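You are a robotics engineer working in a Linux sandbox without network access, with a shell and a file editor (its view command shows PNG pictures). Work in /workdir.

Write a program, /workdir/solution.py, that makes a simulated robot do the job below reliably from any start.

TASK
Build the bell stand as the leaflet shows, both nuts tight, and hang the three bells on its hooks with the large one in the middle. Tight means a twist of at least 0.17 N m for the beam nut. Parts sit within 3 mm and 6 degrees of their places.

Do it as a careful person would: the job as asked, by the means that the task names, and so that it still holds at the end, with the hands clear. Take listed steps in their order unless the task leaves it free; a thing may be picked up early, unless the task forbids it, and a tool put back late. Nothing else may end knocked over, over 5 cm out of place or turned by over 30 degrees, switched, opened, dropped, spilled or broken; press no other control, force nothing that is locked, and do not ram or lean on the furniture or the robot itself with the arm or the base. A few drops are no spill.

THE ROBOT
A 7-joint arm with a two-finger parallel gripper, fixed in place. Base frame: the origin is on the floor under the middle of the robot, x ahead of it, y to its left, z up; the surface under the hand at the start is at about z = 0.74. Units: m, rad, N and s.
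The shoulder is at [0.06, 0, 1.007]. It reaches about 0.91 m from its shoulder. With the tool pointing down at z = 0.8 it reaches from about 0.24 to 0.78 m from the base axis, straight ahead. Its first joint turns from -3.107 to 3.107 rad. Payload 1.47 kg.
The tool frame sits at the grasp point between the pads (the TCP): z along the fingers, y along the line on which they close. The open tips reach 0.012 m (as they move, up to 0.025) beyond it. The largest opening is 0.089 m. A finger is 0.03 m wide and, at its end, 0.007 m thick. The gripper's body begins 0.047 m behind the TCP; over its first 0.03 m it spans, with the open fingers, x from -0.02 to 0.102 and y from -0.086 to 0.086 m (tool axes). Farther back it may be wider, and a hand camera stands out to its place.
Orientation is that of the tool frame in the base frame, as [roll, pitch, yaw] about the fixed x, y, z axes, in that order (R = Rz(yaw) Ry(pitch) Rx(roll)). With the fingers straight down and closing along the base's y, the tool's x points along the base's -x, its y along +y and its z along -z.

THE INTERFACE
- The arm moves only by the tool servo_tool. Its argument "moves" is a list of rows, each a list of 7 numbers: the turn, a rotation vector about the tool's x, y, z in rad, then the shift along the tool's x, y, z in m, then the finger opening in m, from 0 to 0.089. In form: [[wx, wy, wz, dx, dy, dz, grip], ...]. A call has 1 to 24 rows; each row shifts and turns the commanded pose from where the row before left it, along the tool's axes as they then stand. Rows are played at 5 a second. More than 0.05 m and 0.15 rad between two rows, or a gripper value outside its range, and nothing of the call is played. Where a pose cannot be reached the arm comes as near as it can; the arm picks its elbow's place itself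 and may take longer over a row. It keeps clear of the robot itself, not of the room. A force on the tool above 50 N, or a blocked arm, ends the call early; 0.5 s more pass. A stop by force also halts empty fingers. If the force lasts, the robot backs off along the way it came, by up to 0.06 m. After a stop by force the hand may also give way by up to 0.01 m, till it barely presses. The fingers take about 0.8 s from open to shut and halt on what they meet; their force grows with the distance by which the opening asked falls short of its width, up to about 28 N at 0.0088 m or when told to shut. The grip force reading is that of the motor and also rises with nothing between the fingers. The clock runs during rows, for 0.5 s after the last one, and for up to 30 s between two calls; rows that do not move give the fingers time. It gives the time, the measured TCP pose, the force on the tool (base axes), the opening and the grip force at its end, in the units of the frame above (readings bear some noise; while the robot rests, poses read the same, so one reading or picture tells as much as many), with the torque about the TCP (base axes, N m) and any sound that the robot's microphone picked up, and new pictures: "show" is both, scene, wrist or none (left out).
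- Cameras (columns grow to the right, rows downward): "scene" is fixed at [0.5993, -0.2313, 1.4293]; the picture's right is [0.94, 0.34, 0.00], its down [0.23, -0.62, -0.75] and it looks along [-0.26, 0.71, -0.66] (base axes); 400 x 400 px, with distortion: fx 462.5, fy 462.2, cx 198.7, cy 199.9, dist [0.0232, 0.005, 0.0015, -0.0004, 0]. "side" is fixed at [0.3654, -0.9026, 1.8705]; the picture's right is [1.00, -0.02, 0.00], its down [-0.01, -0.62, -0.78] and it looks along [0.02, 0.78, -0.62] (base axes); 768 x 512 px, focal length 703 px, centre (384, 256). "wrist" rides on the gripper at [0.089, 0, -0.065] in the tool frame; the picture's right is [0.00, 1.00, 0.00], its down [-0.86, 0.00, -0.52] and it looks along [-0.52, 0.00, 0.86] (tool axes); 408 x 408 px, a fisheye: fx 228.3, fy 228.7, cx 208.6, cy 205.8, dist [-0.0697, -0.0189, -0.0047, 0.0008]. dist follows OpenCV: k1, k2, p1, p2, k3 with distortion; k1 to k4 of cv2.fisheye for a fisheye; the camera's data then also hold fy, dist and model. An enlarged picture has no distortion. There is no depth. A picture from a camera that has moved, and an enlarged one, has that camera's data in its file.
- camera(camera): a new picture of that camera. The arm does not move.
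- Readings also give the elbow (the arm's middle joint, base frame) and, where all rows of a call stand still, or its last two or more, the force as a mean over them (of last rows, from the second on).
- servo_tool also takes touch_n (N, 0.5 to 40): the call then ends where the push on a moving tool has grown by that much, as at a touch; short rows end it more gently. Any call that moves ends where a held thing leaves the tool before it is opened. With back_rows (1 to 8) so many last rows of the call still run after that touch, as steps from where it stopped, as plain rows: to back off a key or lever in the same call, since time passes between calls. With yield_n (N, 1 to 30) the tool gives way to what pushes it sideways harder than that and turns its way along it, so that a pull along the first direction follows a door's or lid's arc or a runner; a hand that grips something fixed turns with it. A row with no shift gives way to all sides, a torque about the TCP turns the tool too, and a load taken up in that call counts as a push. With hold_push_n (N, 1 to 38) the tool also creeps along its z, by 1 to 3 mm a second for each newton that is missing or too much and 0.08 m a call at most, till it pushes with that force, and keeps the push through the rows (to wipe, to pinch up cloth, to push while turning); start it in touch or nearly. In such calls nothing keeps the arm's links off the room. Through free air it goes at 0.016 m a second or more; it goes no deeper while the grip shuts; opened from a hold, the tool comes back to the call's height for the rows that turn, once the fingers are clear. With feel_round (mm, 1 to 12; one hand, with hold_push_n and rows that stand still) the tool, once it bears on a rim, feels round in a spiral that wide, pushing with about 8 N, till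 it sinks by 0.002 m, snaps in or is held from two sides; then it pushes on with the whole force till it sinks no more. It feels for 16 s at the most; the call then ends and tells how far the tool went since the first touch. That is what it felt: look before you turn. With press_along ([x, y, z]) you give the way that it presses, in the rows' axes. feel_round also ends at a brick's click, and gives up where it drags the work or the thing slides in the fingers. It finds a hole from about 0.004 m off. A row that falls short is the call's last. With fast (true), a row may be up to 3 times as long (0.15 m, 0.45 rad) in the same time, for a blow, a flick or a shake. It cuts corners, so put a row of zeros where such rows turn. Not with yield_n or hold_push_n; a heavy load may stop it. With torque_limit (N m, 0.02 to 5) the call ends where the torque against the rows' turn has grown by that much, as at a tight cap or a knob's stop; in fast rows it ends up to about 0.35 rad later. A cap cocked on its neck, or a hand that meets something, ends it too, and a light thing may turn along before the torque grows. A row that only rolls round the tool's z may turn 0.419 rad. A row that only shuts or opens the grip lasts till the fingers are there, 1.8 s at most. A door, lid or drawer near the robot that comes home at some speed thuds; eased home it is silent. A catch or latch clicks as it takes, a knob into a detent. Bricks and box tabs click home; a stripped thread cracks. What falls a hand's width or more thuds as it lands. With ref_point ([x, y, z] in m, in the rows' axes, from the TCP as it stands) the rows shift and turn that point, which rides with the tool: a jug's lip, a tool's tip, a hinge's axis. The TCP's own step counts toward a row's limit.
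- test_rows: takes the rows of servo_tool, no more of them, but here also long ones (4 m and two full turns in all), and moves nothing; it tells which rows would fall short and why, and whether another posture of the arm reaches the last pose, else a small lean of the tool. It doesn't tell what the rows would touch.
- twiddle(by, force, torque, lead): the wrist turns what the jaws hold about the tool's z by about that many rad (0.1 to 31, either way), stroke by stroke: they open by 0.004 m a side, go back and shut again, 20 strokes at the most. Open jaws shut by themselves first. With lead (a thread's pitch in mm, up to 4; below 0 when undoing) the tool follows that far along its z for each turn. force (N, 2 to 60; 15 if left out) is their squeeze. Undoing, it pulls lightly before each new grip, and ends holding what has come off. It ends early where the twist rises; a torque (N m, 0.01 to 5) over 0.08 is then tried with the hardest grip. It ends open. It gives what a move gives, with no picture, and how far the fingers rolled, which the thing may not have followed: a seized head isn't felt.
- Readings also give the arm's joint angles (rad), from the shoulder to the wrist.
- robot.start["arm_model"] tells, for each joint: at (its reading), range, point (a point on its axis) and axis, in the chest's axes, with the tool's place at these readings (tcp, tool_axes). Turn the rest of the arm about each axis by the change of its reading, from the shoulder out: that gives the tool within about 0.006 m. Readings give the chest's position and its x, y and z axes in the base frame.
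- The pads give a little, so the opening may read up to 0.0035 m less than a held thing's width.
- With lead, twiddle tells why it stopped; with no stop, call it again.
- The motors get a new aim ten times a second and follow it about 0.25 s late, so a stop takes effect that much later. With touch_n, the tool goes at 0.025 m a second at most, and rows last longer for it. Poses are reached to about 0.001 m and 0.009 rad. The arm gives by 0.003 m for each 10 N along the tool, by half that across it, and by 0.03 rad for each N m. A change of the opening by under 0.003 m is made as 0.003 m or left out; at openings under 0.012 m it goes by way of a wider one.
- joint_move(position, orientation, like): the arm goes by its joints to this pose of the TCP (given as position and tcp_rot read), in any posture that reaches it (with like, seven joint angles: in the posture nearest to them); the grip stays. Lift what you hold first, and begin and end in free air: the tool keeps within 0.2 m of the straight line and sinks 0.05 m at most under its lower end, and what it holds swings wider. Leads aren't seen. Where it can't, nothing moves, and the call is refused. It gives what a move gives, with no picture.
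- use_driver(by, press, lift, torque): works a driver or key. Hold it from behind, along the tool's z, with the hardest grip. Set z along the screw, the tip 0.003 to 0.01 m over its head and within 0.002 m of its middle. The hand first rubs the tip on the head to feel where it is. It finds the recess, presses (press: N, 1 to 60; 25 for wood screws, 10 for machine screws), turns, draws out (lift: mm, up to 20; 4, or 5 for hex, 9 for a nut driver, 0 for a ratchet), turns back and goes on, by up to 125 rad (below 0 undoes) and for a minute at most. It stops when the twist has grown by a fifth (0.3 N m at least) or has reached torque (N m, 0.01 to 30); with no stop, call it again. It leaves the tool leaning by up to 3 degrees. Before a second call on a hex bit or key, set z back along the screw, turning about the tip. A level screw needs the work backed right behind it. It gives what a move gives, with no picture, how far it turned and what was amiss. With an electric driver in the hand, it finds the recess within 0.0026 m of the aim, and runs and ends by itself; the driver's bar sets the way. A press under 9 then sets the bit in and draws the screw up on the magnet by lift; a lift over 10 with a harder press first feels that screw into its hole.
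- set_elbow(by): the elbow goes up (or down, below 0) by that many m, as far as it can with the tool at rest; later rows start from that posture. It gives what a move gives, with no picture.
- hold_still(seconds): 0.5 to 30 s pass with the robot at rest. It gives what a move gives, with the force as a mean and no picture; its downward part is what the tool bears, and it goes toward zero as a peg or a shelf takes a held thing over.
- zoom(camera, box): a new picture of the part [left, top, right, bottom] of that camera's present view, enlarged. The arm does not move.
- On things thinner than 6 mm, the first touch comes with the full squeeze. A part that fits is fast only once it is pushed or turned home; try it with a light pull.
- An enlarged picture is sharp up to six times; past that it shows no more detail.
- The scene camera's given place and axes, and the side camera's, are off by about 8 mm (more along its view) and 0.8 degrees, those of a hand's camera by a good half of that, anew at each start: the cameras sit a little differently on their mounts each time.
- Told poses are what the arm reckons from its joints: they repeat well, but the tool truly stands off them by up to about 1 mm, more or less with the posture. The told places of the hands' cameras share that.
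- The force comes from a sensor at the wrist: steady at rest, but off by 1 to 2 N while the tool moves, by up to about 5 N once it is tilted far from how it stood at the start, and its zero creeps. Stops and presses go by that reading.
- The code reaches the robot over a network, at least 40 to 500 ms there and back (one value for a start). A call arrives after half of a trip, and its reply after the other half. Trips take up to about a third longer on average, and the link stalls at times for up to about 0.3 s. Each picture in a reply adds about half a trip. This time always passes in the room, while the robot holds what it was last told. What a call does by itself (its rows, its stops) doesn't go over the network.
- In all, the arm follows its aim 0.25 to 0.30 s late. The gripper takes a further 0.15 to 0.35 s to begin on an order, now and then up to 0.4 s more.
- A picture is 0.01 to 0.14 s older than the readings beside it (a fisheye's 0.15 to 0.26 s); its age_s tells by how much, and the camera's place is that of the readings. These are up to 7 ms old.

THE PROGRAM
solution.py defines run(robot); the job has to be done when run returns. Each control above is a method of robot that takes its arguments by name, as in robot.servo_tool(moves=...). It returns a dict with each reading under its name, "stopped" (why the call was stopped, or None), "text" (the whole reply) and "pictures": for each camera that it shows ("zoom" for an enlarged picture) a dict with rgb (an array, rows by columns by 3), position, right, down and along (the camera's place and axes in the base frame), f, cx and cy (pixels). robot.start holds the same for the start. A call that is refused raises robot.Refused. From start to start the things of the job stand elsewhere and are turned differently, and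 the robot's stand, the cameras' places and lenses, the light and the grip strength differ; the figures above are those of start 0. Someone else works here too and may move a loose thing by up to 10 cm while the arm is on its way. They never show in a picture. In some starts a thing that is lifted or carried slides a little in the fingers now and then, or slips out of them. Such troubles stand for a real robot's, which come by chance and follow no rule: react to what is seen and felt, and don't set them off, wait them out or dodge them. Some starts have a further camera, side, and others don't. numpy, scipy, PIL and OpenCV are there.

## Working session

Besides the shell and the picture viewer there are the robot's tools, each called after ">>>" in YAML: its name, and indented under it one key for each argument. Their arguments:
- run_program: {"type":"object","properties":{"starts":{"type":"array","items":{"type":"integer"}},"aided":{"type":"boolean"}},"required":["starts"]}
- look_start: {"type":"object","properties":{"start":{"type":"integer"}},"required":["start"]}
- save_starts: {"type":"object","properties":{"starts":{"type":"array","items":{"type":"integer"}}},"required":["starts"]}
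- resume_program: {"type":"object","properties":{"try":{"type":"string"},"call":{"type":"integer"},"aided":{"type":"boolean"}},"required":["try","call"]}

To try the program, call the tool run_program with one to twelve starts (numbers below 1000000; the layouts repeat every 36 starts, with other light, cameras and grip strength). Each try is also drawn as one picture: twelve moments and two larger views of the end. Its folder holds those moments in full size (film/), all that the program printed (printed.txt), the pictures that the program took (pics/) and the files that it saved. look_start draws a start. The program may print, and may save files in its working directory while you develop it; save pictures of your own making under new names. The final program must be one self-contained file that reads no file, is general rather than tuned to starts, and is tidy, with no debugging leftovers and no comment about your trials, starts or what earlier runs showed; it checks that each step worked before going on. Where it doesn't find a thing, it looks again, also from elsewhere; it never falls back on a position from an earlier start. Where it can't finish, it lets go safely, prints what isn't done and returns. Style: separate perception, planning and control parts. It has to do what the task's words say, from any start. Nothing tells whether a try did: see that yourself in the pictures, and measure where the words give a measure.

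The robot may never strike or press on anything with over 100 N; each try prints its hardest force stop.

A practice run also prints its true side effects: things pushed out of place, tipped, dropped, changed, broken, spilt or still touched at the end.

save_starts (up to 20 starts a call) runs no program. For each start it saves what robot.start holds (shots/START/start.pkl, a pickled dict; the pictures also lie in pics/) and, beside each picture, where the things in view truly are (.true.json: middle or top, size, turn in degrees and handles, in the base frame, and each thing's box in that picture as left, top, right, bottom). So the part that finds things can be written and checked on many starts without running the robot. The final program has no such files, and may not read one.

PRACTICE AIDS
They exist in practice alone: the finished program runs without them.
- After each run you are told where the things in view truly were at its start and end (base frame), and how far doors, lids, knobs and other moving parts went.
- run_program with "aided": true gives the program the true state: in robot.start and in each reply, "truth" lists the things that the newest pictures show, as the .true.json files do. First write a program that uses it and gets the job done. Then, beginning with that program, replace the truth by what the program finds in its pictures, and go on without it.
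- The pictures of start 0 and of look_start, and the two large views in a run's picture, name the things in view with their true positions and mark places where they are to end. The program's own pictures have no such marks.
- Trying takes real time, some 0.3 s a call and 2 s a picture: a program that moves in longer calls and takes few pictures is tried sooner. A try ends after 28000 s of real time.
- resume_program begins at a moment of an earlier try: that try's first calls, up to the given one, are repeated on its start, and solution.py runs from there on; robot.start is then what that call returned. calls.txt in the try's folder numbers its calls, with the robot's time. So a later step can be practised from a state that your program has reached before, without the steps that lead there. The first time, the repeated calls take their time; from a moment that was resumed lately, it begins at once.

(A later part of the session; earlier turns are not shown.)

```bash
cd /workdir && cat src/60_job.py
```

```text
# ======================================================================================
# The job
# ======================================================================================

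MOST_STEPS, MOST_SETBACKS = 200, 15  # in all, and since a part last went into its seat
MOST_TRIES, MOST_DOUBTS = 2, 3
SNUG, FULL_TWIST = 0.08, 0.35  # N m
PROOF_TWISTS = (0.21, 0.2, 0.19, 0.18, 0.18)  # N m; a weak grip passes a lower one, but after more strokes
SLID = 1.5 * MM  # a change of the fingers' opening that tells of a part sliding between them


class Job:
    """Goes through the leaflet's steps, and checks each before it begins the next."""

    def __init__(self, robot):
        self.scene, self.arm = Scene(), Arm(robot.start)
        self.hand = Hand(robot, self.arm)
        self.eyes, self.planner = Eyes(robot, self.hand, self.scene), Planner(self.scene, self.arm)
        self.move = None  # what is being done with the part in the hand
        self.tries = 0  # how often it has been offered to its seat
        self.doubts = 0  # how often a part could not be made out in the hand, since the last was seated
        self.stand_lost = False  # whether the stand did not show where it was expected
        self.way_out = []  # poses that lead from a tight place back to free air

    # ---- getting about

    def travel(self, tool, opening=OPEN):
        """Take the empty hand to a pose in free air on a clear path; it arrives so far open."""
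        hand = self.hand
        hand.fingers(min(opening, hand.opening))
        self.follow(self.planner.path(hand.joints, tool, round(hand.width, 3)), tool)
        hand.fingers(opening)

    def haul(self, tool):
        """Take the hand and its load to a pose in free air, low over the table if that can be done.

        Returns whether the load stayed put between the fingers; the hand halts where it does not.
        """
        hand, width = self.hand, self.hand.width
        stops = self.planner.low_way(hand.aim, tool, round(width, 3))
        if stops is None:
            self.follow(self.planner.path(hand.joints, tool, round(width, 3)), tool)
            return True
        for first in range(0, len(stops), 6):
            hand.go(stops[first:first + 6])
            if abs(hand.width - width) > SLID:
                return False
            self.mind_elbow()
        return True

    def mind_elbow(self):
        """Swing the elbow back, with the tool at rest, if it has drifted toward the robot's mast."""
        hand, tool = self.hand, self.hand.aim
        postures, strains = self.arm.solve([tool])
        if hand.joints[0] > 1.55 and strains[0] < np.inf:
            steps = int(abs(hand.joints[2] - postures[0, 2]) / 0.2) + 1
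            with contextlib.suppress(NoWay):
                for joints in np.linspace(hand.joints, postures[0], steps + 1)[1:]:
                    hand.swing(tool, joints)

    def follow(self, postures, tool):
        """Go through some postures by the joints; where that is refused, the same way by the tool."""
        for pose, joints in zip([*self.arm.forward(np.array(postures))[0][:-1], tool], postures):
            try:
                self.hand.swing(pose, joints)
            except NoWay:
                self.hand.go([*self.arm.forward(np.linspace(self.hand.joints, joints, 12))[0][1:-1], pose])

    def lookouts(self, bearings):
        """Go from pose to pose high over the table, for a wide view on each bearing."""
        for bearing in np.array(bearings) * DEG:
            tool = hand_pose(self.arm.shoulder + 0.47 * heading(bearing) + 0.075 * Z, bearing, 28 * DEG)
            with contextlib.suppress(NoWay):
                if self.scene.leaflet is None:
                    self.follow(in_steps([self.hand.joints, self.arm.solve([tool])[0][0]]), tool)
                else:
                    self.travel(tool)
                yield

    def looks_at(self, point, count, distance=0.3):
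        """Go to poses from which the camera sees a point, each from another side."""
        options, chosen = self.planner.viewpoints(point, distance, self.hand.joints), []
        while options and len(chosen) < count:
            novelty = [min((np.linalg.norm(turn_between(tool, other) * (2, 2, 1)) for other in chosen),
                           default=0) for tool in options]
            tool = options.pop(np.argmax(novelty))
            with contextlib.suppress(NoWay):
                self.travel(tool)
                chosen.append(tool)
                yield

    # ---- finding the things

    def survey(self):
        """Find the leaflet and the base, calibrate the camera on the base, and find the parts."""
        hand, eyes, scene = self.hand, self.eyes, self.scene
        if scene.leaflet is None:
            hand.go([shift(max(scene.table + 0.35 - hand.pose[2, 3], 0) * Z) @ hand.pose], 0.04)
        views = []
        for bearings in ([85, 55, 25, -5], [-30, 10, 40, 70, 100]):
            views += [eyes.view() for _ in self.lookouts(bearings)]
            if eyes.size_up(views):
                break
        else:
            raise NotFound("the leaflet or the base was not found")
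        base = scene.first("base")
        closer = [eyes.view(base.points[::10], 0.02) for _ in self.looks_at(base.centre - 0.03 * Z, 6, 0.33)]
        if not eyes.calibrate(closer):
            raise Trouble("the camera could not be calibrated")
        scene.leaflet = find_leaflet(views, scene.table)
        scene.wall = find_wall(views, scene.leaflet)
        self.search()
        scene.mark_ground()

    def search(self):
        """Look for missing parts: where they were last seen, over the whole table, at odd places."""
        scene, odd_places = self.scene, []
        while scene.last_seen:
            self.hunt(*scene.last_seen.popitem())
        for _ in self.lookouts([-5, 25, 55, 85, 100, 70, 40, 10, -30] if scene.missing() else []):
            odd_places += self.eyes.scan()
            if not scene.missing():
                return
        places = [apply(scene.first("base").pose, [x, 0, 0.05]) for x in (-0.08, 0.08)]
        for place in odd_places:
            if all(np.linalg.norm((place - other)[:2]) > 0.1 for other in places):
                places.insert(-2, place)
        for place, kind in itertools.product(places[-6:], scene.missing()):
            self.hunt(kind, place)

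    def hunt(self, kind, place):
        """Look round a place for a missing part, which may lean on another or be in a seat."""
        scene, part = self.scene, Part(kind, shift(place))
        if kind in scene.missing() and self.examine(part, place):
            part.seat = next((seat for seat in scene.open_seats()
                              if seat.kind == kind and scene.is_seated(part.pose, seat)), None)
            scene.parts.append(part)

    def examine(self, part, place):
        """Measure a part from several sides, first widely round a place. Returns whether it is there."""
        below = np.array([*place[:2], self.scene.table])
        region = [place] + [below + 0.11 * heading(bearing * DEG) for bearing in range(0, 360, 45)]
        views = [self.eyes.view(np.array(region), part.shape.radius / 2)
                 for _ in self.looks_at((place + 3 * below) / 4, 4, 0.28 + part.shape.radius / 2)]
        if self.eyes.examine(views, part, place, 0.13) < 0.55:
            return False
        views = [self.eyes.view(part.centre[None], part.shape.radius + 0.015)
                 for _ in self.looks_at(part.centre, 4, 0.2 + part.shape.radius)]
        return self.eyes.examine(views, part, part.centre, 0.02) > 0.64

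    def find_stand(self):
        """Look for the stand round where it was."""
        stand = self.scene.whole_stand()
        if not self.examine(stand, stand.centre):
            raise NotFound("the stand was not found")
        reversed_ends = stand.pose[:3, 0] @ self.scene.first("base").pose[:3, 0] < 0
        self.scene.move_base(stand.pose @ spin(np.pi * reversed_ends * Z))
        self.stand_lost = False

    def find_again(self, part, search):
        """Measure where a part rests that the hand has just left, or look round for it."""
        if not self.eyes.locate(part, search):
            self.scene.lose(part)
            self.eyes.scan()

    # ---- taking a part

    def fetch(self):
        """Take up the next part, or move it to where it can be taken."""
        scene, planner = self.scene, self.planner
        seats = scene.open_seats()
        parts = [part for part in scene.loose() if part.kind in {seat.kind for seat in seats}]
        if not parts:
            missing = scene.missing()
            self.search()
            if scene.missing() == missing and seats[0].kind not in {part.kind for part in scene.loose()}:
                raise NotFound(f"no {seats[0].kind} was found")
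            return
        plan = planner.next_move(parts, seats, self.hand.joints)
        if plan is None:
            return planner.shunned.clear() if planner.shunned else self.nudge(parts)
        part, self.move = plan
        grasp = self.move.grasp
        if (self.come_to(part, part.pose @ inverse(grasp.grip), grasp.opening)
                and planner.pick_room(part, grasp, Room(scene, self.arm, part)) > -1 * MM):
            self.pick(part, grasp)
            if self.move.seat is None:  # so that no detour is made again and again
                planner.shun_attempt()
            if grasp.drag:
                self.slide(part)

    def come_to(self, part, tool, opening):
        """Bring the hand before a pose at a part. Returns whether the part is still as it was."""
        scene, before, known = self.scene, part.pose, len(self.scene.parts)
        self.planner.attempt = tool
        self.travel(tool @ BACK_OFF, opening)
        self.eyes.scan()
        if part in scene.parts:
            plain = self.eyes.locate(part, needed=0.8) and (part.lies_plainly or not scene.by_plate(part))
            if not plain and not part.examined:
                scene.lose(part)
        return (part in scene.parts and len(scene.parts) >= known
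                and near(before, part.pose, 12 * MM, 15 * DEG))

    def nudge(self, parts):
        """Push or roll a part out that is too close to something, or too far off, for a grasp."""
        hand, scene = self.hand, self.scene
        part, nudge = next(((part, nudge) for part in parts if (nudge := self.planner.nudge(part))),
                           (parts[0], None))
        if nudge is None:
            scene.lose(part)
            raise NotFound(f"no way was found to move the {part.kind}")
        before, raised = part.centre, shift(nudge.rise * Z)
        if not self.come_to(part, raised @ nudge.tool, 0.0):
            return
        self.planner.attempt = nudge.tool
        start = shift(part.centre - before) @ nudge.tool
        part.pose = shift(nudge.way / 2) @ part.pose
        scene.lose(part)
        self.reach_in(raised @ start)
        self.way_out.insert(0, raised @ start)
        if nudge.pressing:
            hand.feel([shift(-6 * MM * Z) @ start], 2.0)
            hand.line([shift(nudge.way) @ hand.aim], 3 * MM, hold_push_n=4.0)
            self.way_out = [hand.pose @ BACK_OFF]
        else:
            hand.feel([start], 3.0)
            self.way_out.insert(0, hand.aim)
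            hand.line([shift(nudge.way) @ hand.aim], 3 * MM, touch_n=6.0)
        self.back_out()

    def reach_in(self, tool):
        """Bring the open fingers gently round something."""
        self.way_out = [tool @ BACK_OFF]
        self.hand.go([tool @ blend(np.eye(4), BACK_OFF, 0.65)])
        if not self.hand.feel([tool]):
            raise Trouble("the fingers met something on their way in")

    def pick(self, part, grasp):
        hand, scene = self.hand, self.scene
        part.examined = False
        self.reach_in(part.pose @ inverse(grasp.grip))
        hand.fingers(0.0)
        if hand.empty or not (grasp.drag or -6 * MM < hand.width - grasp.width < 3 * MM):
            raise Trouble(f"the fingers missed the {part.kind}")
        self.move = self.move._replace(grasp=grasp._replace(width=hand.width))
        scene.held, scene.grip, self.tries = part, grasp.grip, 0
        self.way_out = [LIFT @ hand.aim]

    def let_go(self, opening):
        """Open the fingers and back the hand off."""
        hand, scene = self.hand, self.scene
        if scene.held:
            scene.held.pose, scene.held = hand.pose @ scene.grip, None
        hand.fingers(opening)
        self.way_out = [hand.aim @ BACK_OFF]
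        self.back_out()

    def back_out(self):
        """Leave a tight place, unless something has a firm hold on the hand."""
        stops, self.way_out = self.way_out, []
        if stops and not self.hand.feel(stops, 12.0) and "force" in self.hand.reading["stopped"]:
            self.way_out = stops[-1:]
            raise Trouble("the hand was held back")

    def slide(self, part):
        *level, down = self.planner.way_to_goal(part, self.move)
        if self.hand.feel(level, 10.0):
            self.hand.feel([down], 3.0)
        self.let_go(self.move.grasp.opening)
        self.find_again(part, 15 * MM)

    # ---- placing a part

    def deliver(self, seats):
        """Bring the part in the hand to its seat, or to the table for a better grasp."""
        part = self.scene.held
        self.back_out()
        self.carry(part, [seat for seat in seats if seat.kind == part.kind])
        if self.move.seat is None:
            return self.put_down(part)
        self.tries += 1
        (self.hang if part.kind in BELLS else self.lower_on_rods)(part)
        self.let_go(self.move.grasp.opening)
        part.seat, self.doubts = self.move.seat, 0
        part.pose = shift(THREAD * (part.kind == "nut") * Z) @ self.move.goal
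        self.confirm(part)

    def check_grip(self):
        """Measure how the part lies in the hand. If it has slid, its goal has to be chosen anew.

        One that cannot be made out has probably sagged, and goes to the table to be taken afresh.
        """
        hand, scene, grasp = self.hand, self.scene, self.move.grasp
        made_out = self.eyes.check_grip()
        if hand.empty:
            raise Trouble(f"the {scene.held.kind} has left the hand")
        if not made_out and self.move.seat and self.doubts < MOST_DOUBTS:
            self.tries, self.doubts = MOST_TRIES, self.doubts + 1
            scene.held.pose = shift(-0.01 * Z) @ scene.held.pose
            scene.grip = inverse(hand.pose) @ scene.held.pose
        steady = near(grasp.grip, scene.grip, 6 * MM, 4 * DEG) and abs(hand.width - grasp.width) < SLID
        self.move = self.move._replace(grasp=grasp._replace(grip=scene.grip, width=hand.width),
                                       goal=self.move.goal if steady else None)

    def check_goal(self):
        """Look at what is round the goal, and measure a seat anew.

        If the stand does not show, the part goes to the table, so that an empty hand can look for it.
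        """
        base = self.scene.first("base")
        before = base.pose
        self.eyes.scan()
        if self.move.seat and self.eyes.check_stand():
            self.move = self.move._replace(goal=base.pose @ inverse(before) @ self.move.goal)
        elif self.move.seat:
            self.planner.shun_attempt()
            self.move, self.tries, self.stand_lost = self.move._replace(goal=None), MOST_TRIES, True

    def goal_holds(self, part):
        return (self.move.goal is not None
                and self.planner.place_room(part, self.move, Room(self.scene, self.arm)) > -1 * MM)

    def carry(self, part, seats):
        """Bring the part before its goal, and measure both from there."""
        planner = self.planner
        self.check_grip()
        for _ in range(6):
            if not self.goal_holds(part):
                self.move = planner.onward(self.move.grasp, seats, self.tries < MOST_TRIES)
            hover, *_, planner.attempt = planner.way_to_goal(part, self.move)
            if arrived := self.haul(hover):
                self.check_goal()
            self.check_grip()
            if (arrived and self.goal_holds(part)
                    and near(hover, planner.way_to_goal(part, self.move)[0], 0.01, 8 * DEG)):
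                return
        raise Trouble(f"the {part.kind} did not get to its place")

    def put_down(self, part):
        tool = self.move.goal @ inverse(self.scene.grip)
        self.way_out = [LIFT @ tool]
        self.hand.go([shift(0.015 * Z) @ tool])
        self.hand.feel([shift(-0.7 * MM * Z) @ tool], 3.0)
        self.let_go(self.move.grasp.opening)
        part.pose = self.planner.at_rest(part.pose)
        self.find_again(part, 10 * MM)

    def short_of_goal(self):
        """How far the held part is above its goal."""
        self.hand.settle()
        if self.hand.empty:
            raise Trouble(f"the {self.scene.held.kind} has left the hand")
        miss = (self.hand.pose @ self.scene.grip - self.move.goal)[:3, 3]
        if np.hypot(*miss[:2]) > 8 * MM or miss[2] < -4.5 * MM:
            raise Trouble(f"the {self.scene.held.kind} has gone past its seat")
        return miss[2]

    def lower_on_rods(self, part):
        """Lower a pillar or the beam over the rods till it bears, or start a nut on its thread."""
        hand, hover = self.hand, self.planner.way_to_goal(part, self.move)[0]
        holes = [(x, 0, 0) for x in (-ROD_OFFSET, ROD_OFFSET)] if part.kind == "beam" else [(0, 0, 0)]
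        entry = shift(-18 * MM * Z) @ hover
        hand.go([hover, entry], 5 * MM)
        hand.trim(entry, apply(self.scene.grip, holes))
        self.way_out = [hover]
        at_tip = ROD_TOP - SEAT_HEIGHT[part.kind] - 4 * MM
        for attempt in range(5):
            if attempt:
                hand.feel_round((5 if self.short_of_goal() > at_tip else 2.5) * MM)
            hand.feel([shift(-(self.short_of_goal() + 6.5 * MM) * Z) @ hand.aim], 5.0)
            short = self.short_of_goal()
            if part.kind == "nut" and short < THREAD + 4.5 * MM and self.start_thread():
                return
            if part.kind != "nut" and short < (4 if attempt else 2) * MM:
                return
        raise Trouble(f"the {part.kind} did not go onto its rod")

    def start_thread(self):
        """Turn the nut onto the rod's tip. Returns whether it then stands a light pull."""
        hand = self.hand
        turn = np.clip(2.6 - hand.joints[6], 0, 1.5)
        start = hand.aim
        hand.go([start @ spin(turn * Z) @ shift(turn / (2 * np.pi) * PITCH * Z)])
        caught = not hand.line([shift(3 * MM * Z) @ hand.aim], 0.5 * MM, touch_n=3.0)
        if not caught:
            hand.go([shift(3 * MM * Z) @ start])
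            hand.feel([shift(-2 * MM * Z) @ start])
        return caught

    def hang(self, part):
        """Pass a bell's ring over its hook and lower it into the hook's dip."""
        hand, stops = self.hand, self.planner.way_to_goal(part, self.move)
        hand.go([stops[0], blend(stops[0], stops[1], 0.5)])
        for k in range(1, len(stops)):
            self.way_out = stops[:k][::-1]
            if not hand.feel([stops[k]], 3.0) and not near(hand.pose, stops[-1], 3.5 * MM, 5 * DEG):
                raise Trouble(f"the {part.kind} met something on its way to the hook")
        if not hand.reading["stopped"]:
            hand.line([shift(-6.5 * MM * Z) @ hand.aim], 1 * MM, touch_n=3.0)
        self.short_of_goal()

    def square_up(self, bell):
        """Turn a bell that hangs askew till its ring lies along the beam."""
        hand, scene = self.hand, self.scene
        bell.corrections += 1
        self.travel(self.planner.grasp_in_seat(bell, hand.joints) @ BACK_OFF, RING_OPENING)
        self.confirm(bell)
        tool = self.planner.grasp_in_seat(bell, hand.joints)
        turn = spin(-scene.twist(bell) * Z, apply(bell.pose, RING_HEIGHT[bell.kind] * Z))
        self.travel(tool @ BACK_OFF, RING_OPENING)
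        self.reach_in(tool)
        hand.fingers(0.0)
        hand.feel([turn @ tool])
        bell.pose = turn @ bell.pose
        self.let_go(RING_OPENING)
        self.confirm(bell)

    def tighten(self, nut):
        """Run a started nut down to the beam and twist it as hard as the fingers can."""
        hand, scene = self.hand, self.scene
        tool = self.planner.grasp_in_seat(nut, hand.joints)
        self.travel(tool @ BACK_OFF, NUT_OPENING)
        self.confirm(nut)
        seat_height = scene.seat_pose(nut.seat)[2, 3]
        gap = np.clip(nut.pose[2, 3] - seat_height, 0, THREAD)
        tool = shift([*nut.pose[:2, 3], seat_height + gap + 2 * MM] - (tool @ NUT_GRIP)[:3, 3]) @ tool
        self.travel(tool @ BACK_OFF, NUT_OPENING)
        self.reach_in(tool)
        firm = False
        if hand.screw(2 * np.pi * (gap + 2.5 * MM) / PITCH, SNUG, PITCH):
            for proof in PROOF_TWISTS:
                hand.feel([shift((tool[2, 3] - gap - hand.aim[2, 3]) * Z) @ hand.aim])  # clear of the beam
                hand.screw(10.0, FULL_TWIST)
                if firm := hand.screw(0.8, proof):
                    break
        nut.pose = shift((hand.pose[2, 3] - tool[2, 3]) * Z) @ nut.pose
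        self.let_go(NUT_OPENING)
        self.confirm(nut)
        nut.tight = firm and nut.pose[2, 3] - seat_height < THREAD / 2
        if not nut.tight:
            raise Trouble(f"the {nut.seat.name} is not tight yet")

    # ---- checking

    def confirm(self, part):
        """Make sure that a part is in its seat, by looks from other sides if need be."""
        for _ in itertools.chain([None], self.looks_at(part.centre, 4, 0.22)):
            if self.eyes.check_seat(part):
                return
        self.find_stand()
        if not self.eyes.check_seat(part):
            self.scene.lose(part)
            raise Trouble(f"the {part.seat.name} is not in its place")

    def inspect(self):
        """Look the finished stand over."""
        beam = self.scene.first("beam")
        for _ in self.looks_at(apply(beam.pose, [0, -0.03, -0.03]), 1):
            self.eyes.check_stand()
        for seat in itertools.chain(*STEPS[2:]):
            self.confirm(self.scene.in_seat(seat))

    # ---- the whole

    def step(self):
        """Do the next thing that is due. Returns whether the job is done."""
        scene = self.scene
        seats = scene.open_seats()
        if scene.ground is None:
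            self.survey()
        elif scene.held:
            self.deliver(seats)
        elif self.stand_lost:
            self.find_stand()
        elif scene.last_seen:
            self.search()
        elif scene.slack_nuts():
            self.tighten(scene.slack_nuts()[0])
        elif scene.askew_bells():
            self.square_up(scene.askew_bells()[0])
        elif seats:
            self.fetch()
        else:
            self.inspect()
            return not scene.askew_bells()
        return False

    def recover(self):
        """After a setback, get the hand back to free air, with its part if that comes along."""
        hand, scene = self.hand, self.scene
        hand.settle()
        if not (scene.held and hand.empty):
            self.planner.shun_attempt()
        if scene.held:
            self.move = self.move._replace(goal=None)
            with contextlib.suppress(Trouble):
                if not hand.empty:
                    return self.back_out()
            hand.settle()
            scene.held.pose = hand.pose @ scene.grip
            scene.lose(scene.held)
            scene.held, self.way_out = None, [hand.pose @ BACK_OFF]
        if not hand.empty:
            hand.fingers(min(hand.width + 14 * MM, OPEN))
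        with contextlib.suppress(Trouble):
            self.back_out()
        self.way_out = []

    def withdraw(self):
        """Put down what is still held, and leave the table with the hand open and high."""
        hand, scene = self.hand, self.scene
        self.recover()
        if scene.held:
            with contextlib.suppress(Trouble):
                self.deliver([])
            self.recover()
        if scene.held:  # with no free spot in reach, it is lowered till it bears
            hand.feel([shift((scene.table - hand.pose[2, 3]) * Z) @ hand.aim])
            self.let_go(min(hand.width + 14 * MM, OPEN))
        next(self.lookouts([np.clip(hand.joints[0] / DEG, -30, 90), 30]), None)
        return True

    def persist(self, action, patience):
        """Repeat an action till it tells that it is done, or till setbacks wear the patience out."""
        left, shaken, least_undone = patience, False, len(self.scene.undone())
        for _ in range(MOST_STEPS):
            try:
                if shaken:
                    self.recover()
                shaken = False
                if action():
                    return
            except Exception as trouble:
                print(f"Setback: {trouble}.")
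                left, shaken = left - (5 if isinstance(trouble, NotFound) else 1), True
                if left <= 0:
                    return
            if len(self.scene.undone()) < least_undone:
                left, least_undone = patience, len(self.scene.undone())

    def run(self):
        self.persist(self.step, MOST_SETBACKS)
        self.persist(self.withdraw, 3)
        left = self.scene.undone()
        print("Not done: " + ", ".join(left) + "." if left else "The stand is built and the bells hang.")


def run(robot):
    Job(robot).run()
```

>>> run_program:
  starts: [26,27,28,29,30,31,32,33,34,35]
  aided: false

```text
start 26: the program ran to its end; ended at 972 s after 394 calls; force stops 0; side effects: none; picture: runs/041_start26/film.png
truly, at the start (base frame, m): bell stand base middle [0.335, 0.404, 0.813], turned 132.0 degrees; hook beam middle [0.182, 0.657, 0.762], turned -113.0 degrees; brass pillar middle [0.068, 0.443, 0.792], turned 78.0 degrees; brass pillar middle [-0.087, 0.619, 0.792], turned 82.0 degrees; small bell middle [0.347, 0.167, 0.77], turned -94.0 degrees; large bell middle [0.458, 0.07, 0.775], turned 165.0 degrees; small bell middle [0.328, 0.26, 0.77], turned -87.0 degrees; beam nut middle [0.233, 0.32, 0.752], turned -28.0 degrees; beam nut middle [0.097, 0.488, 0.752], turned 144.0 degrees
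truly, at the end (base frame, m): bell stand base middle [0.335, 0.404, 0.813], turned 131.0 degrees; hook beam middle [0.322, 0.394, 0.89], turned -49.0 degrees; brass pillar middle [0.397, 0.332, 0.816], turned 74.0 degrees; brass pillar middle [0.273, 0.476, 0.816], turned -43.0 degrees; small bell middle [0.351, 0.346, 0.847], turned -49.0 degrees; large bell middle [0.315, 0.387, 0.842], turned -49.0 degrees; small bell middle [0.279, 0.429, 0.847], turned -49.0 degrees; beam nut middle [0.273, 0.476, 0.894], turned -128.0 degrees; beam nut middle [0.397, 0.332, 0.894], turned -85.0 degrees; bell stand leaflet middle [0.463, 0.522, 0.873], turned -44.0 degrees
The stand is built and the bells hang.

start 27: the program ran to its end; ended at 1189 s after 472 calls; force stops 0; side effects: none; picture: runs/041_start27/film.png
truly, at the start (base frame, m): bell stand base middle [0.395, 0.152, 0.813], turned -180.0 degrees; hook beam middle [0.562, 0.585, 0.762], turned 4.0 degrees; brass pillar middle [0.421, 0.357, 0.792], turned -101.0 degrees; brass pillar middle [0.379, 0.612, 0.792], turned 14.0 degrees; small bell middle [0.331, -0.032, 0.77], turned -91.0 degrees; large bell middle [0.411, 0.03, 0.775], turned -104.0 degrees; small bell middle [0.493, -0.02, 0.77], turned 152.0 degrees; beam nut middle [0.497, 0.295, 0.752], turned -25.0 degrees; beam nut middle [0.494, 0.466, 0.752], turned 84.0 degrees; bell stand leaflet middle [0.64, 0.113, 0.873], turned -91.0 degrees
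truly, at the end (base frame, m): bell stand base middle [0.395, 0.152, 0.813], turned -180.0 degrees; hook beam middle [0.395, 0.168, 0.89], turned -180.0 degrees; brass pillar middle [0.49, 0.152, 0.816], turned 154.0 degrees; brass pillar middle [0.3, 0.152, 0.816], turned 74.0 degrees; small bell middle [0.45, 0.18, 0.847], turned 0.0 degrees; large bell middle [0.395, 0.179, 0.842], turned 0.0 degrees; small bell middle [0.34, 0.179, 0.847], turned 0.0 degrees; beam nut middle [0.3, 0.151, 0.894], turned 179.0 degrees; beam nut middle [0.49, 0.152, 0.894], turned 72.0 degrees; bell stand leaflet middle [0.64, 0.113, 0.873], turned -91.0 degrees
truly, parts that move: light switch rocker turns from -7 (shut) to 7 (open) degrees: 7 at the start, 7 to 7 on the way, 7 at the end
The stand is built and the bells hang.

start 28: the program ran to its end; ended at 1235 s after 403 calls; force stops 0; side effects: none; picture: runs/041_start28/film.png
truly, at the start (base frame, m): bell stand base middle [0.392, 0.454, 0.813], turned -42.0 degrees; hook beam middle [0.193, 0.724, 0.762], turned 133.0 degrees; brass pillar middle [0.256, 0.578, 0.792], turned -101.0 degrees; brass pillar middle [0.339, 0.39, 0.792], turned -53.0 degrees; small bell middle [0.221, 0.474, 0.77], turned 155.0 degrees; large bell middle [0.467, 0.213, 0.775], turned -54.0 degrees; small bell middle [0.24, 0.384, 0.77], turned 40.0 degrees; beam nut middle [0.145, 0.518, 0.752], turned 145.0 degrees; beam nut middle [0.178, 0.603, 0.752], turned -83.0 degrees
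truly, at the end (base frame, m): bell stand base middle [0.391, 0.454, 0.813], turned -42.0 degrees; hook beam middle [0.381, 0.443, 0.89], turned -43.0 degrees; brass pillar middle [0.321, 0.518, 0.816], turned 127.0 degrees; brass pillar middle [0.461, 0.39, 0.816], turned 70.0 degrees; small bell middle [0.414, 0.398, 0.847], turned 138.0 degrees; large bell middle [0.373, 0.434, 0.842], turned -43.0 degrees; small bell middle [0.332, 0.471, 0.847], turned 137.0 degrees; beam nut middle [0.321, 0.518, 0.894], turned -74.0 degrees; beam nut middle [0.462, 0.39, 0.894], turned -29.0 degrees; bell stand leaflet middle [0.601, 0.504, 0.873], turned -40.0 degrees
The stand is built and the bells hang.

start 29: the program ran to its end; ended at 1552 s after 690 calls; force stops 0; side effects: none; picture: runs/041_start29/film.png
truly, at the start (base frame, m): bell stand base middle [0.28, 0.602, 0.813], turned -41.0 degrees; hook beam middle [0.084, 0.77, 0.762], turned -65.0 degrees; brass pillar middle [0.13, 0.61, 0.792], turned 63.0 degrees; brass pillar middle [0.084, 0.539, 0.792], turned 56.0 degrees; small bell middle [0.325, 0.37, 0.77], turned -5.0 degrees; large bell middle [0.206, 0.494, 0.775], turned -175.0 degrees; small bell middle [0.466, 0.434, 0.77], turned -172.0 degrees; beam nut middle [0.028, 0.693, 0.752], turned -130.0 degrees; beam nut middle [0.038, 0.62, 0.752], turned -75.0 degrees
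truly, at the end (base frame, m): bell stand base middle [0.28, 0.602, 0.813], turned -41.0 degrees; hook beam middle [0.269, 0.59, 0.89], turned -41.0 degrees; brass pillar middle [0.209, 0.664, 0.816], turned 127.0 degrees; brass pillar middle [0.352, 0.539, 0.816], turned -62.0 degrees; small bell middle [0.221, 0.619, 0.847], turned -41.0 degrees; large bell middle [0.263, 0.582, 0.842], turned -41.0 degrees; small bell middle [0.304, 0.546, 0.847], turned -41.0 degrees; beam nut middle [0.351, 0.539, 0.894], turned -65.0 degrees; beam nut middle [0.209, 0.664, 0.894], turned -88.0 degrees; bell stand leaflet middle [0.46, 0.664, 0.873], turned -45.0 degrees
Setback: the arm stopped: stopped in row 8: the held thing left the tool; the commanded pose is now the measured one.
Setback: the nut has left the hand.
Setback: the arm stopped: stopped in row 6: the held thing left the tool; the commanded pose is now the measured one.
The stand is built and the bells hang.

start 30: the program ran to its end; ended at 1795 s after 750 calls; force stops 0; side effects: none; picture: runs/041_start30/film.png
truly, at the start (base frame, m): bell stand base middle [0.523, 0.111, 0.813], turned 97.0 degrees; hook beam middle [0.62, 0.376, 0.762], turned 5.0 degrees; brass pillar middle [0.335, 0.51, 0.792], turned -176.0 degrees; brass pillar middle [0.355, 0.122, 0.792], turned -167.0 degrees; small bell middle [0.353, -0.022, 0.77], turned 158.0 degrees; large bell middle [0.403, -0.147, 0.775], turned 77.0 degrees; small bell middle [0.394, 0.051, 0.77], turned -97.0 degrees; beam nut middle [0.468, 0.426, 0.752], turned -113.0 degrees; beam nut middle [0.392, 0.291, 0.752], turned 18.0 degrees; bell stand leaflet middle [0.701, 0.051, 0.873], turned -90.0 degrees
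truly, at the end (base frame, m): bell stand base middle [0.522, 0.111, 0.813], turned 96.0 degrees; hook beam middle [0.506, 0.11, 0.89], turned -84.0 degrees; brass pillar middle [0.532, 0.016, 0.816], turned 131.0 degrees; brass pillar middle [0.511, 0.205, 0.816], turned -86.0 degrees; small bell middle [0.489, 0.164, 0.847], turned 96.0 degrees; large bell middle [0.495, 0.109, 0.842], turned 96.0 degrees; small bell middle [0.501, 0.054, 0.847], turned 96.0 degrees; beam nut middle [0.512, 0.205, 0.894], turned 115.0 degrees; beam nut middle [0.532, 0.017, 0.894], turned 150.0 degrees; bell stand leaflet middle [0.701, 0.051, 0.873], turned -90.0 degrees
Setback: the fingers missed the nut.
Setback: the arm stopped: stopped in row 9: the held thing left the tool; the commanded pose is now the measured one.
Setback: the arm stopped: stopped in row 4: the held thing left the tool; the commanded pose is now the measured one.
Setback: the arm stopped: stopped in row 6: the held thing left the tool; the commanded pose is now the measured one.
Setback: the arm stopped: stopped in row 8: the held thing left the tool; the commanded pose is now the measured one.
Setback: the arm stopped: stopped in row 7: the held thing left the tool; the commanded pose is now the measured one.
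The stand is built and the bells hang.

start 31: the program ran to its end; ended at 1279 s after 451 calls; force stops 0; side effects: none; picture: runs/041_start31/film.png
truly, at the start (base frame, m): bell stand base middle [0.287, 0.466, 0.813], turned -40.0 degrees; hook beam middle [0.104, 0.79, 0.762], turned -139.0 degrees; brass pillar middle [0.007, 0.488, 0.792], turned 161.0 degrees; brass pillar middle [0.169, 0.692, 0.792], turned -90.0 degrees; small bell middle [0.43, 0.131, 0.77], turned 139.0 degrees; large bell middle [0.09, 0.414, 0.775], turned 76.0 degrees; small bell middle [0.323, 0.298, 0.77], turned 69.0 degrees; beam nut middle [-0.026, 0.562, 0.752], turned -123.0 degrees; beam nut middle [0.128, 0.475, 0.752], turned 103.0 degrees; bell stand leaflet middle [0.448, 0.533, 0.873], turned -45.0 degrees
truly, at the end (base frame, m): bell stand base middle [0.287, 0.465, 0.813], turned -40.0 degrees; hook beam middle [0.276, 0.453, 0.89], turned -41.0 degrees; brass pillar middle [0.359, 0.404, 0.816], turned -164.0 degrees; brass pillar middle [0.215, 0.527, 0.816], turned 155.0 degrees; small bell middle [0.311, 0.408, 0.847], turned 140.0 degrees; large bell middle [0.269, 0.444, 0.842], turned 139.0 degrees; small bell middle [0.227, 0.479, 0.847], turned 139.0 degrees; beam nut middle [0.214, 0.527, 0.894], turned 77.0 degrees; beam nut middle [0.359, 0.404, 0.894], turned -40.0 degrees; bell stand leaflet middle [0.448, 0.533, 0.873], turned -45.0 degrees
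The stand is built and the bells hang.

start 32: the program ran to its end; ended at 1053 s after 389 calls; force stops 0; side effects: none; picture: runs/041_start32/film.png
truly, at the start (base frame, m): bell stand base middle [0.28, 0.512, 0.813], turned -41.0 degrees; hook beam middle [0.134, 0.815, 0.762], turned -144.0 degrees; brass pillar middle [0.128, 0.45, 0.792], turned 42.0 degrees; brass pillar middle [0.118, 0.653, 0.792], turned -91.0 degrees; small bell middle [0.524, 0.239, 0.77], turned 177.0 degrees; large bell middle [0.339, 0.241, 0.775], turned -9.0 degrees; small bell middle [0.263, 0.342, 0.77], turned 114.0 degrees; beam nut middle [0.07, 0.506, 0.752], turned -124.0 degrees; beam nut middle [0.209, 0.443, 0.752], turned -111.0 degrees
truly, at the end (base frame, m): bell stand base middle [0.28, 0.511, 0.813], turned -41.0 degrees; hook beam middle [0.269, 0.499, 0.89], turned -41.0 degrees; brass pillar middle [0.351, 0.448, 0.816], turned -26.0 degrees; brass pillar middle [0.208, 0.574, 0.816], turned 149.0 degrees; small bell middle [0.304, 0.455, 0.847], turned 139.0 degrees; large bell middle [0.262, 0.491, 0.842], turned -41.0 degrees; small bell middle [0.221, 0.528, 0.847], turned 139.0 degrees; beam nut middle [0.208, 0.574, 0.894], turned 34.0 degrees; beam nut middle [0.351, 0.449, 0.894], turned -47.0 degrees; bell stand leaflet middle [0.451, 0.599, 0.873], turned -45.0 degrees
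The stand is built and the bells hang.

start 33: the program ran to its end; ended at 1812 s after 834 calls; force stops 0; side effects: bs bell0 on the floor; picture: runs/041_start33/film.png
truly, at the start (base frame, m): bell stand base middle [0.432, 0.294, 0.813], turned -44.0 degrees; hook beam middle [0.259, 0.523, 0.762], turned -42.0 degrees; brass pillar middle [0.334, 0.591, 0.792], turned -6.0 degrees; brass pillar middle [0.168, 0.375, 0.792], turned -119.0 degrees; small bell middle [0.542, 0.134, 0.77], turned 143.0 degrees; large bell middle [0.346, 0.16, 0.775], turned 81.0 degrees; small bell middle [0.533, 0.001, 0.77], turned 103.0 degrees; beam nut middle [0.317, 0.273, 0.752], turned 25.0 degrees; beam nut middle [0.174, 0.458, 0.752], turned 87.0 degrees; bell stand leaflet middle [0.614, 0.34, 0.873], turned -44.0 degrees
truly, at the end (base frame, m): bell stand base middle [0.431, 0.293, 0.813], turned -45.0 degrees; hook beam middle [0.42, 0.281, 0.89], turned -45.0 degrees; brass pillar middle [0.498, 0.226, 0.816], turned 179.0 degrees; brass pillar middle [0.363, 0.359, 0.816], turned -13.0 degrees; small bell middle [0.295, 0.096, 0.015], turned 178.0 degrees; large bell middle [0.412, 0.273, 0.842], turned 136.0 degrees; small bell middle [0.451, 0.235, 0.847], turned 136.0 degrees; beam nut middle [0.499, 0.226, 0.894], turned -138.0 degrees; beam nut middle [0.363, 0.36, 0.894], turned -111.0 degrees; bell stand leaflet middle [0.614, 0.34, 0.873], turned -44.0 degrees
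Setback: the arm stopped: stopped in row 3: the held thing left the tool; the commanded pose is now the measured one.
Setback: the arm stopped: stopped in row 3: the held thing left the tool; the commanded pose is now the measured one.
Setback: no way was found to move the small bell.
Setback: no way was found to move the small bell.
Setback: no way was found to move the small bell.
Not done: the first small bell.

start 34: the program ran to its end; ended at 601 s after 260 calls; force stops 0; side effects: none; picture: runs/041_start34/film.png
truly, at the start (base frame, m): bell stand base middle [0.293, 0.53, 0.813], turned -47.0 degrees; hook beam middle [0.038, 0.736, 0.762], turned -33.0 degrees; brass pillar middle [0.129, 0.484, 0.792], turned -54.0 degrees; brass pillar middle [0.057, 0.573, 0.792], turned -110.0 degrees; small bell middle [0.44, 0.399, 0.77], turned 145.0 degrees; large bell middle [0.335, 0.343, 0.775], turned -7.0 degrees; small bell middle [0.238, 0.418, 0.77], turned -83.0 degrees; beam nut middle [-0.01, 0.637, 0.752], turned -30.0 degrees; beam nut middle [0.273, 0.821, 0.752], turned 62.0 degrees; bell stand leaflet middle [0.448, 0.604, 0.873], turned -45.0 degrees
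truly, at the end (base frame, m): bell stand base middle [0.293, 0.53, 0.813], turned -47.0 degrees; hook beam middle [0.282, 0.519, 0.89], turned -47.0 degrees; brass pillar middle [0.358, 0.46, 0.816], turned -131.0 degrees; brass pillar middle [0.228, 0.599, 0.816], turned -172.0 degrees; small bell middle [0.44, 0.399, 0.77], turned 145.0 degrees; large bell middle [0.335, 0.343, 0.775], turned -7.0 degrees; small bell middle [0.238, 0.418, 0.77], turned -83.0 degrees; beam nut middle [0.358, 0.46, 0.894], turned 22.0 degrees; beam nut middle [0.273, 0.821, 0.752], turned 62.0 degrees; bell stand leaflet middle [0.448, 0.604, 0.873], turned -45.0 degrees
Setback: no way was found to move the nut.
Setback: no way was found to move the nut.
Setback: no way was found to move the nut.
Not done: the second nut, the large bell, the first small bell, the second small bell.

start 35: the program ran to its end; ended at 1714 s after 729 calls; force stops 0; side effects: none; picture: runs/041_start35/film.png
truly, at the start (base frame, m): bell stand base middle [0.321, 0.367, 0.813], turned -99.0 degrees; hook beam middle [0.283, 0.713, 0.762], turned -163.0 degrees; brass pillar middle [0.135, 0.441, 0.792], turned 8.0 degrees; brass pillar middle [0.123, 0.548, 0.792], turned 174.0 degrees; small bell middle [0.612, 0.201, 0.77], turned -113.0 degrees; large bell middle [0.472, 0.176, 0.775], turned -131.0 degrees; small bell middle [0.495, 0.284, 0.77], turned -40.0 degrees; beam nut middle [0.224, 0.569, 0.752], turned -128.0 degrees; beam nut middle [0.04, 0.587, 0.752], turned -73.0 degrees; bell stand leaflet middle [0.558, 0.484, 0.873], turned -44.0 degrees
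truly, at the end (base frame, m): bell stand base middle [0.321, 0.367, 0.813], turned -100.0 degrees; hook beam middle [0.306, 0.371, 0.89], turned -100.0 degrees; brass pillar middle [0.305, 0.273, 0.816], turned 75.0 degrees; brass pillar middle [0.337, 0.46, 0.816], turned 180.0 degrees; small bell middle [0.305, 0.427, 0.847], turned -100.0 degrees; large bell middle [0.296, 0.372, 0.842], turned -102.0 degrees; small bell middle [0.287, 0.318, 0.847], turned -100.0 degrees; beam nut middle [0.305, 0.273, 0.894], turned 121.0 degrees; beam nut middle [0.337, 0.461, 0.894], turned -44.0 degrees; bell stand leaflet middle [0.558, 0.484, 0.873], turned -44.0 degrees
Setback: the fingers missed the beam.
Setback: the fingers met something on their way in.
Setback: the fingers met something on their way in.
Setback: the fingers met something on their way in.
Setback: the fingers met something on their way in.
Setback: the fingers met something on their way in.
Setback: the fingers met something on their way in.
Setback: the fingers met something on their way in.
Setback: the hand was held back.
The stand is built and the bells hang.
```

View /workdir/runs/041_start33/film.png

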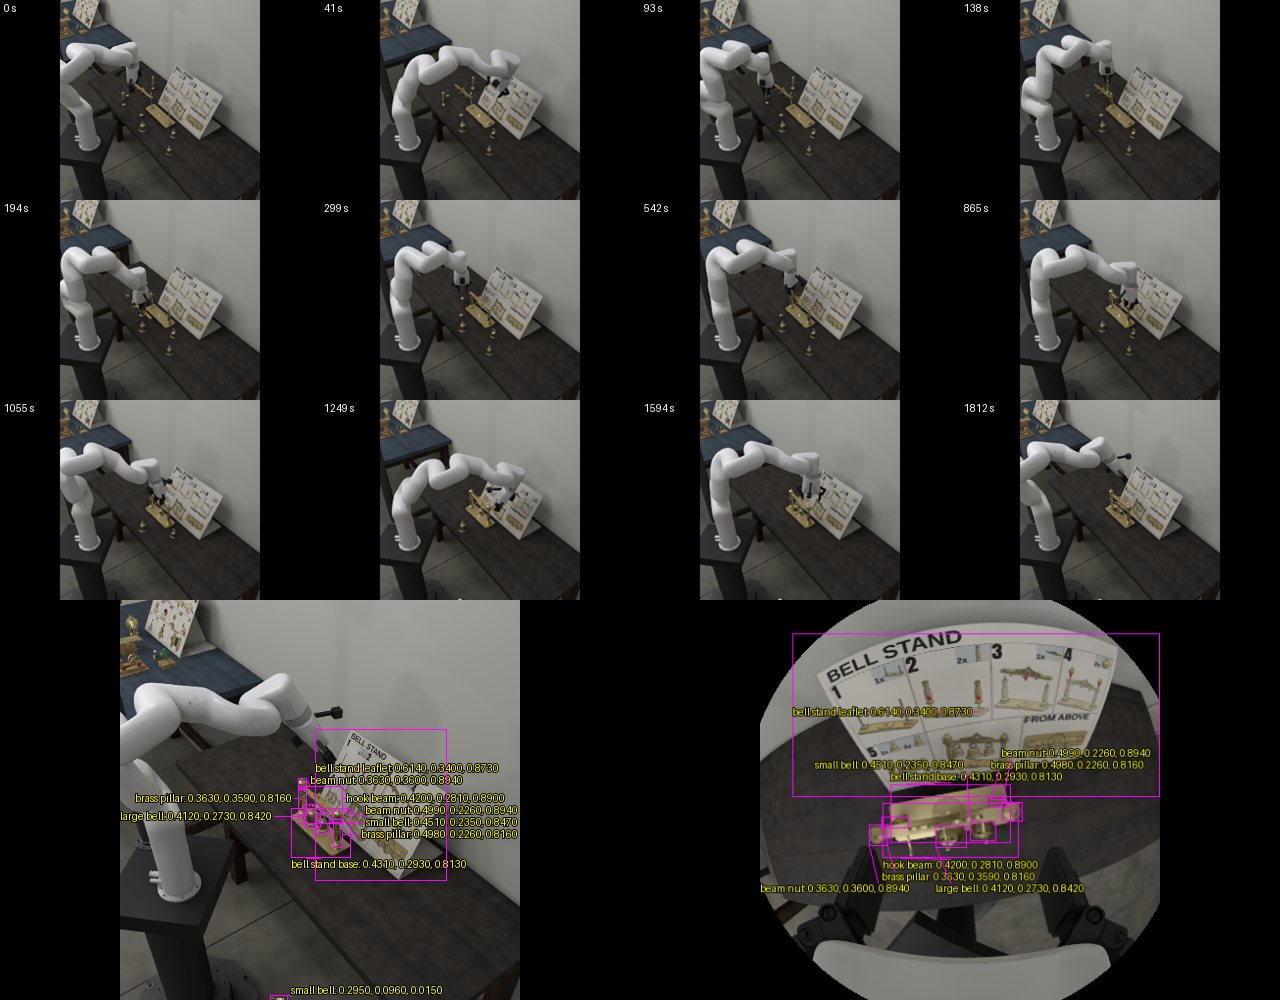

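View /workdir/runs/041_start34/film.png

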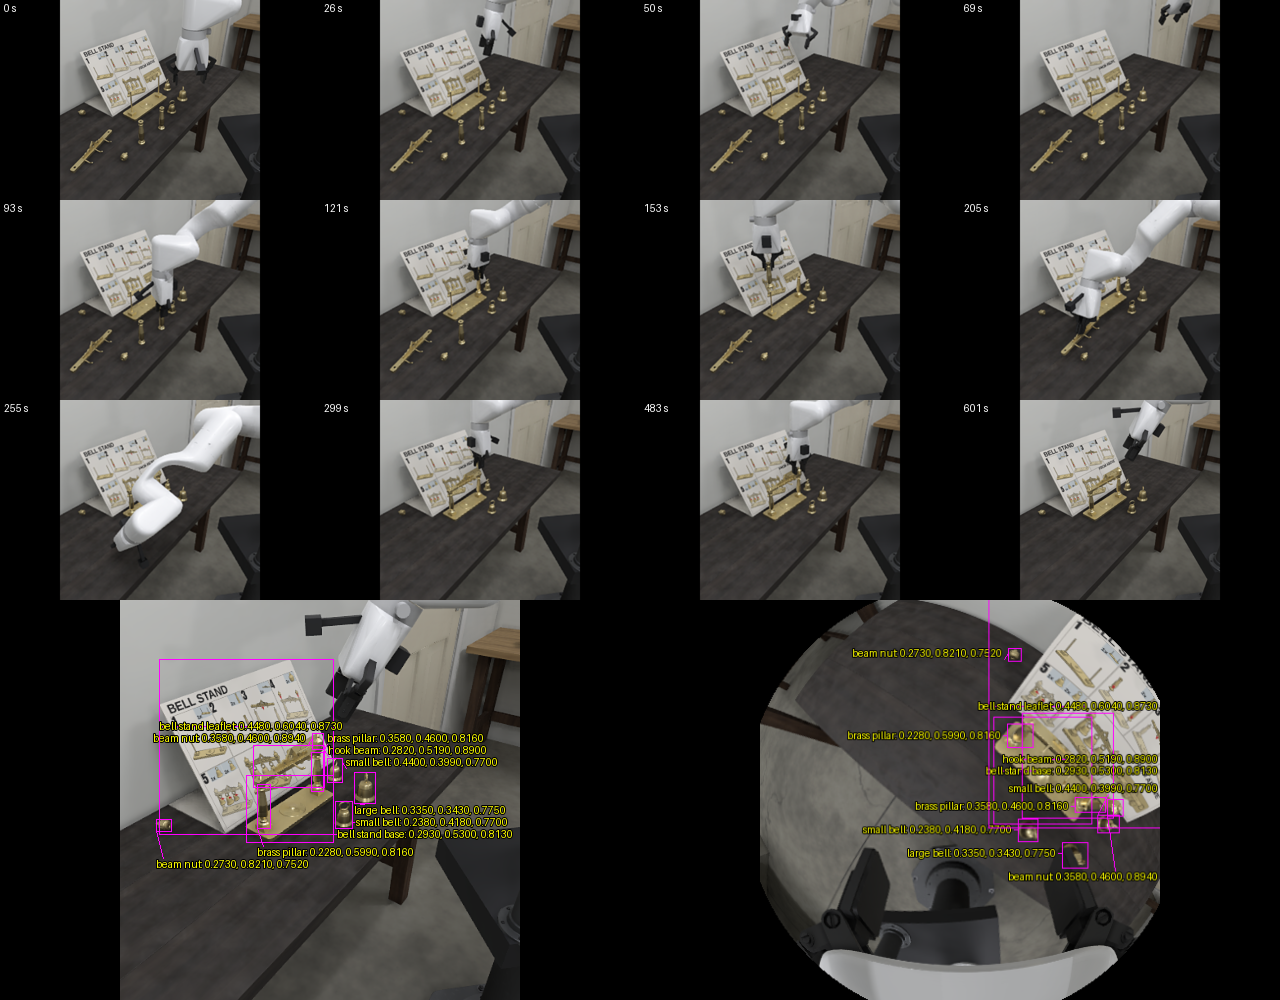

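```bash
cd /workdir && cp solution.py tmp/solution_041.py; ls runs/041_start33 runs/041_start33/pics | head -20; ls runs/041_start33/pics | wc -l; wc -l runs/041_start33/calls.txt; head -5 runs/041_start33/calls.txt; cat runs/041_start33/printed.txt
```

```text
runs/041_start33:
calls.txt
film
film.png
pics
printed.txt
solution.py

runs/041_start33/pics:
000_scene.json
000_scene.png
000_side.json
000_side.png
000_wrist.json
000_wrist.png
005_wrist.json
005_wrist.png
008_wrist.json
008_wrist.png
012_wrist.json
452
834 runs/041_start33/calls.txt
1 1.2 s servo_tool
2 4.5 s joint_move
3 5.5 s hold_still
4 5.6 s camera
5 7.7 s joint_move
Setback: the arm stopped: stopped in row 3: the held thing left the tool; the commanded pose is now the measured one.
Setback: the arm stopped: stopped in row 3: the held thing left the tool; the commanded pose is now the measured one.
Setback: no way was found to move the small bell.
Setback: no way was found to move the small bell.
Setback: no way was found to move the small bell.
Not done: the first small bell.
```

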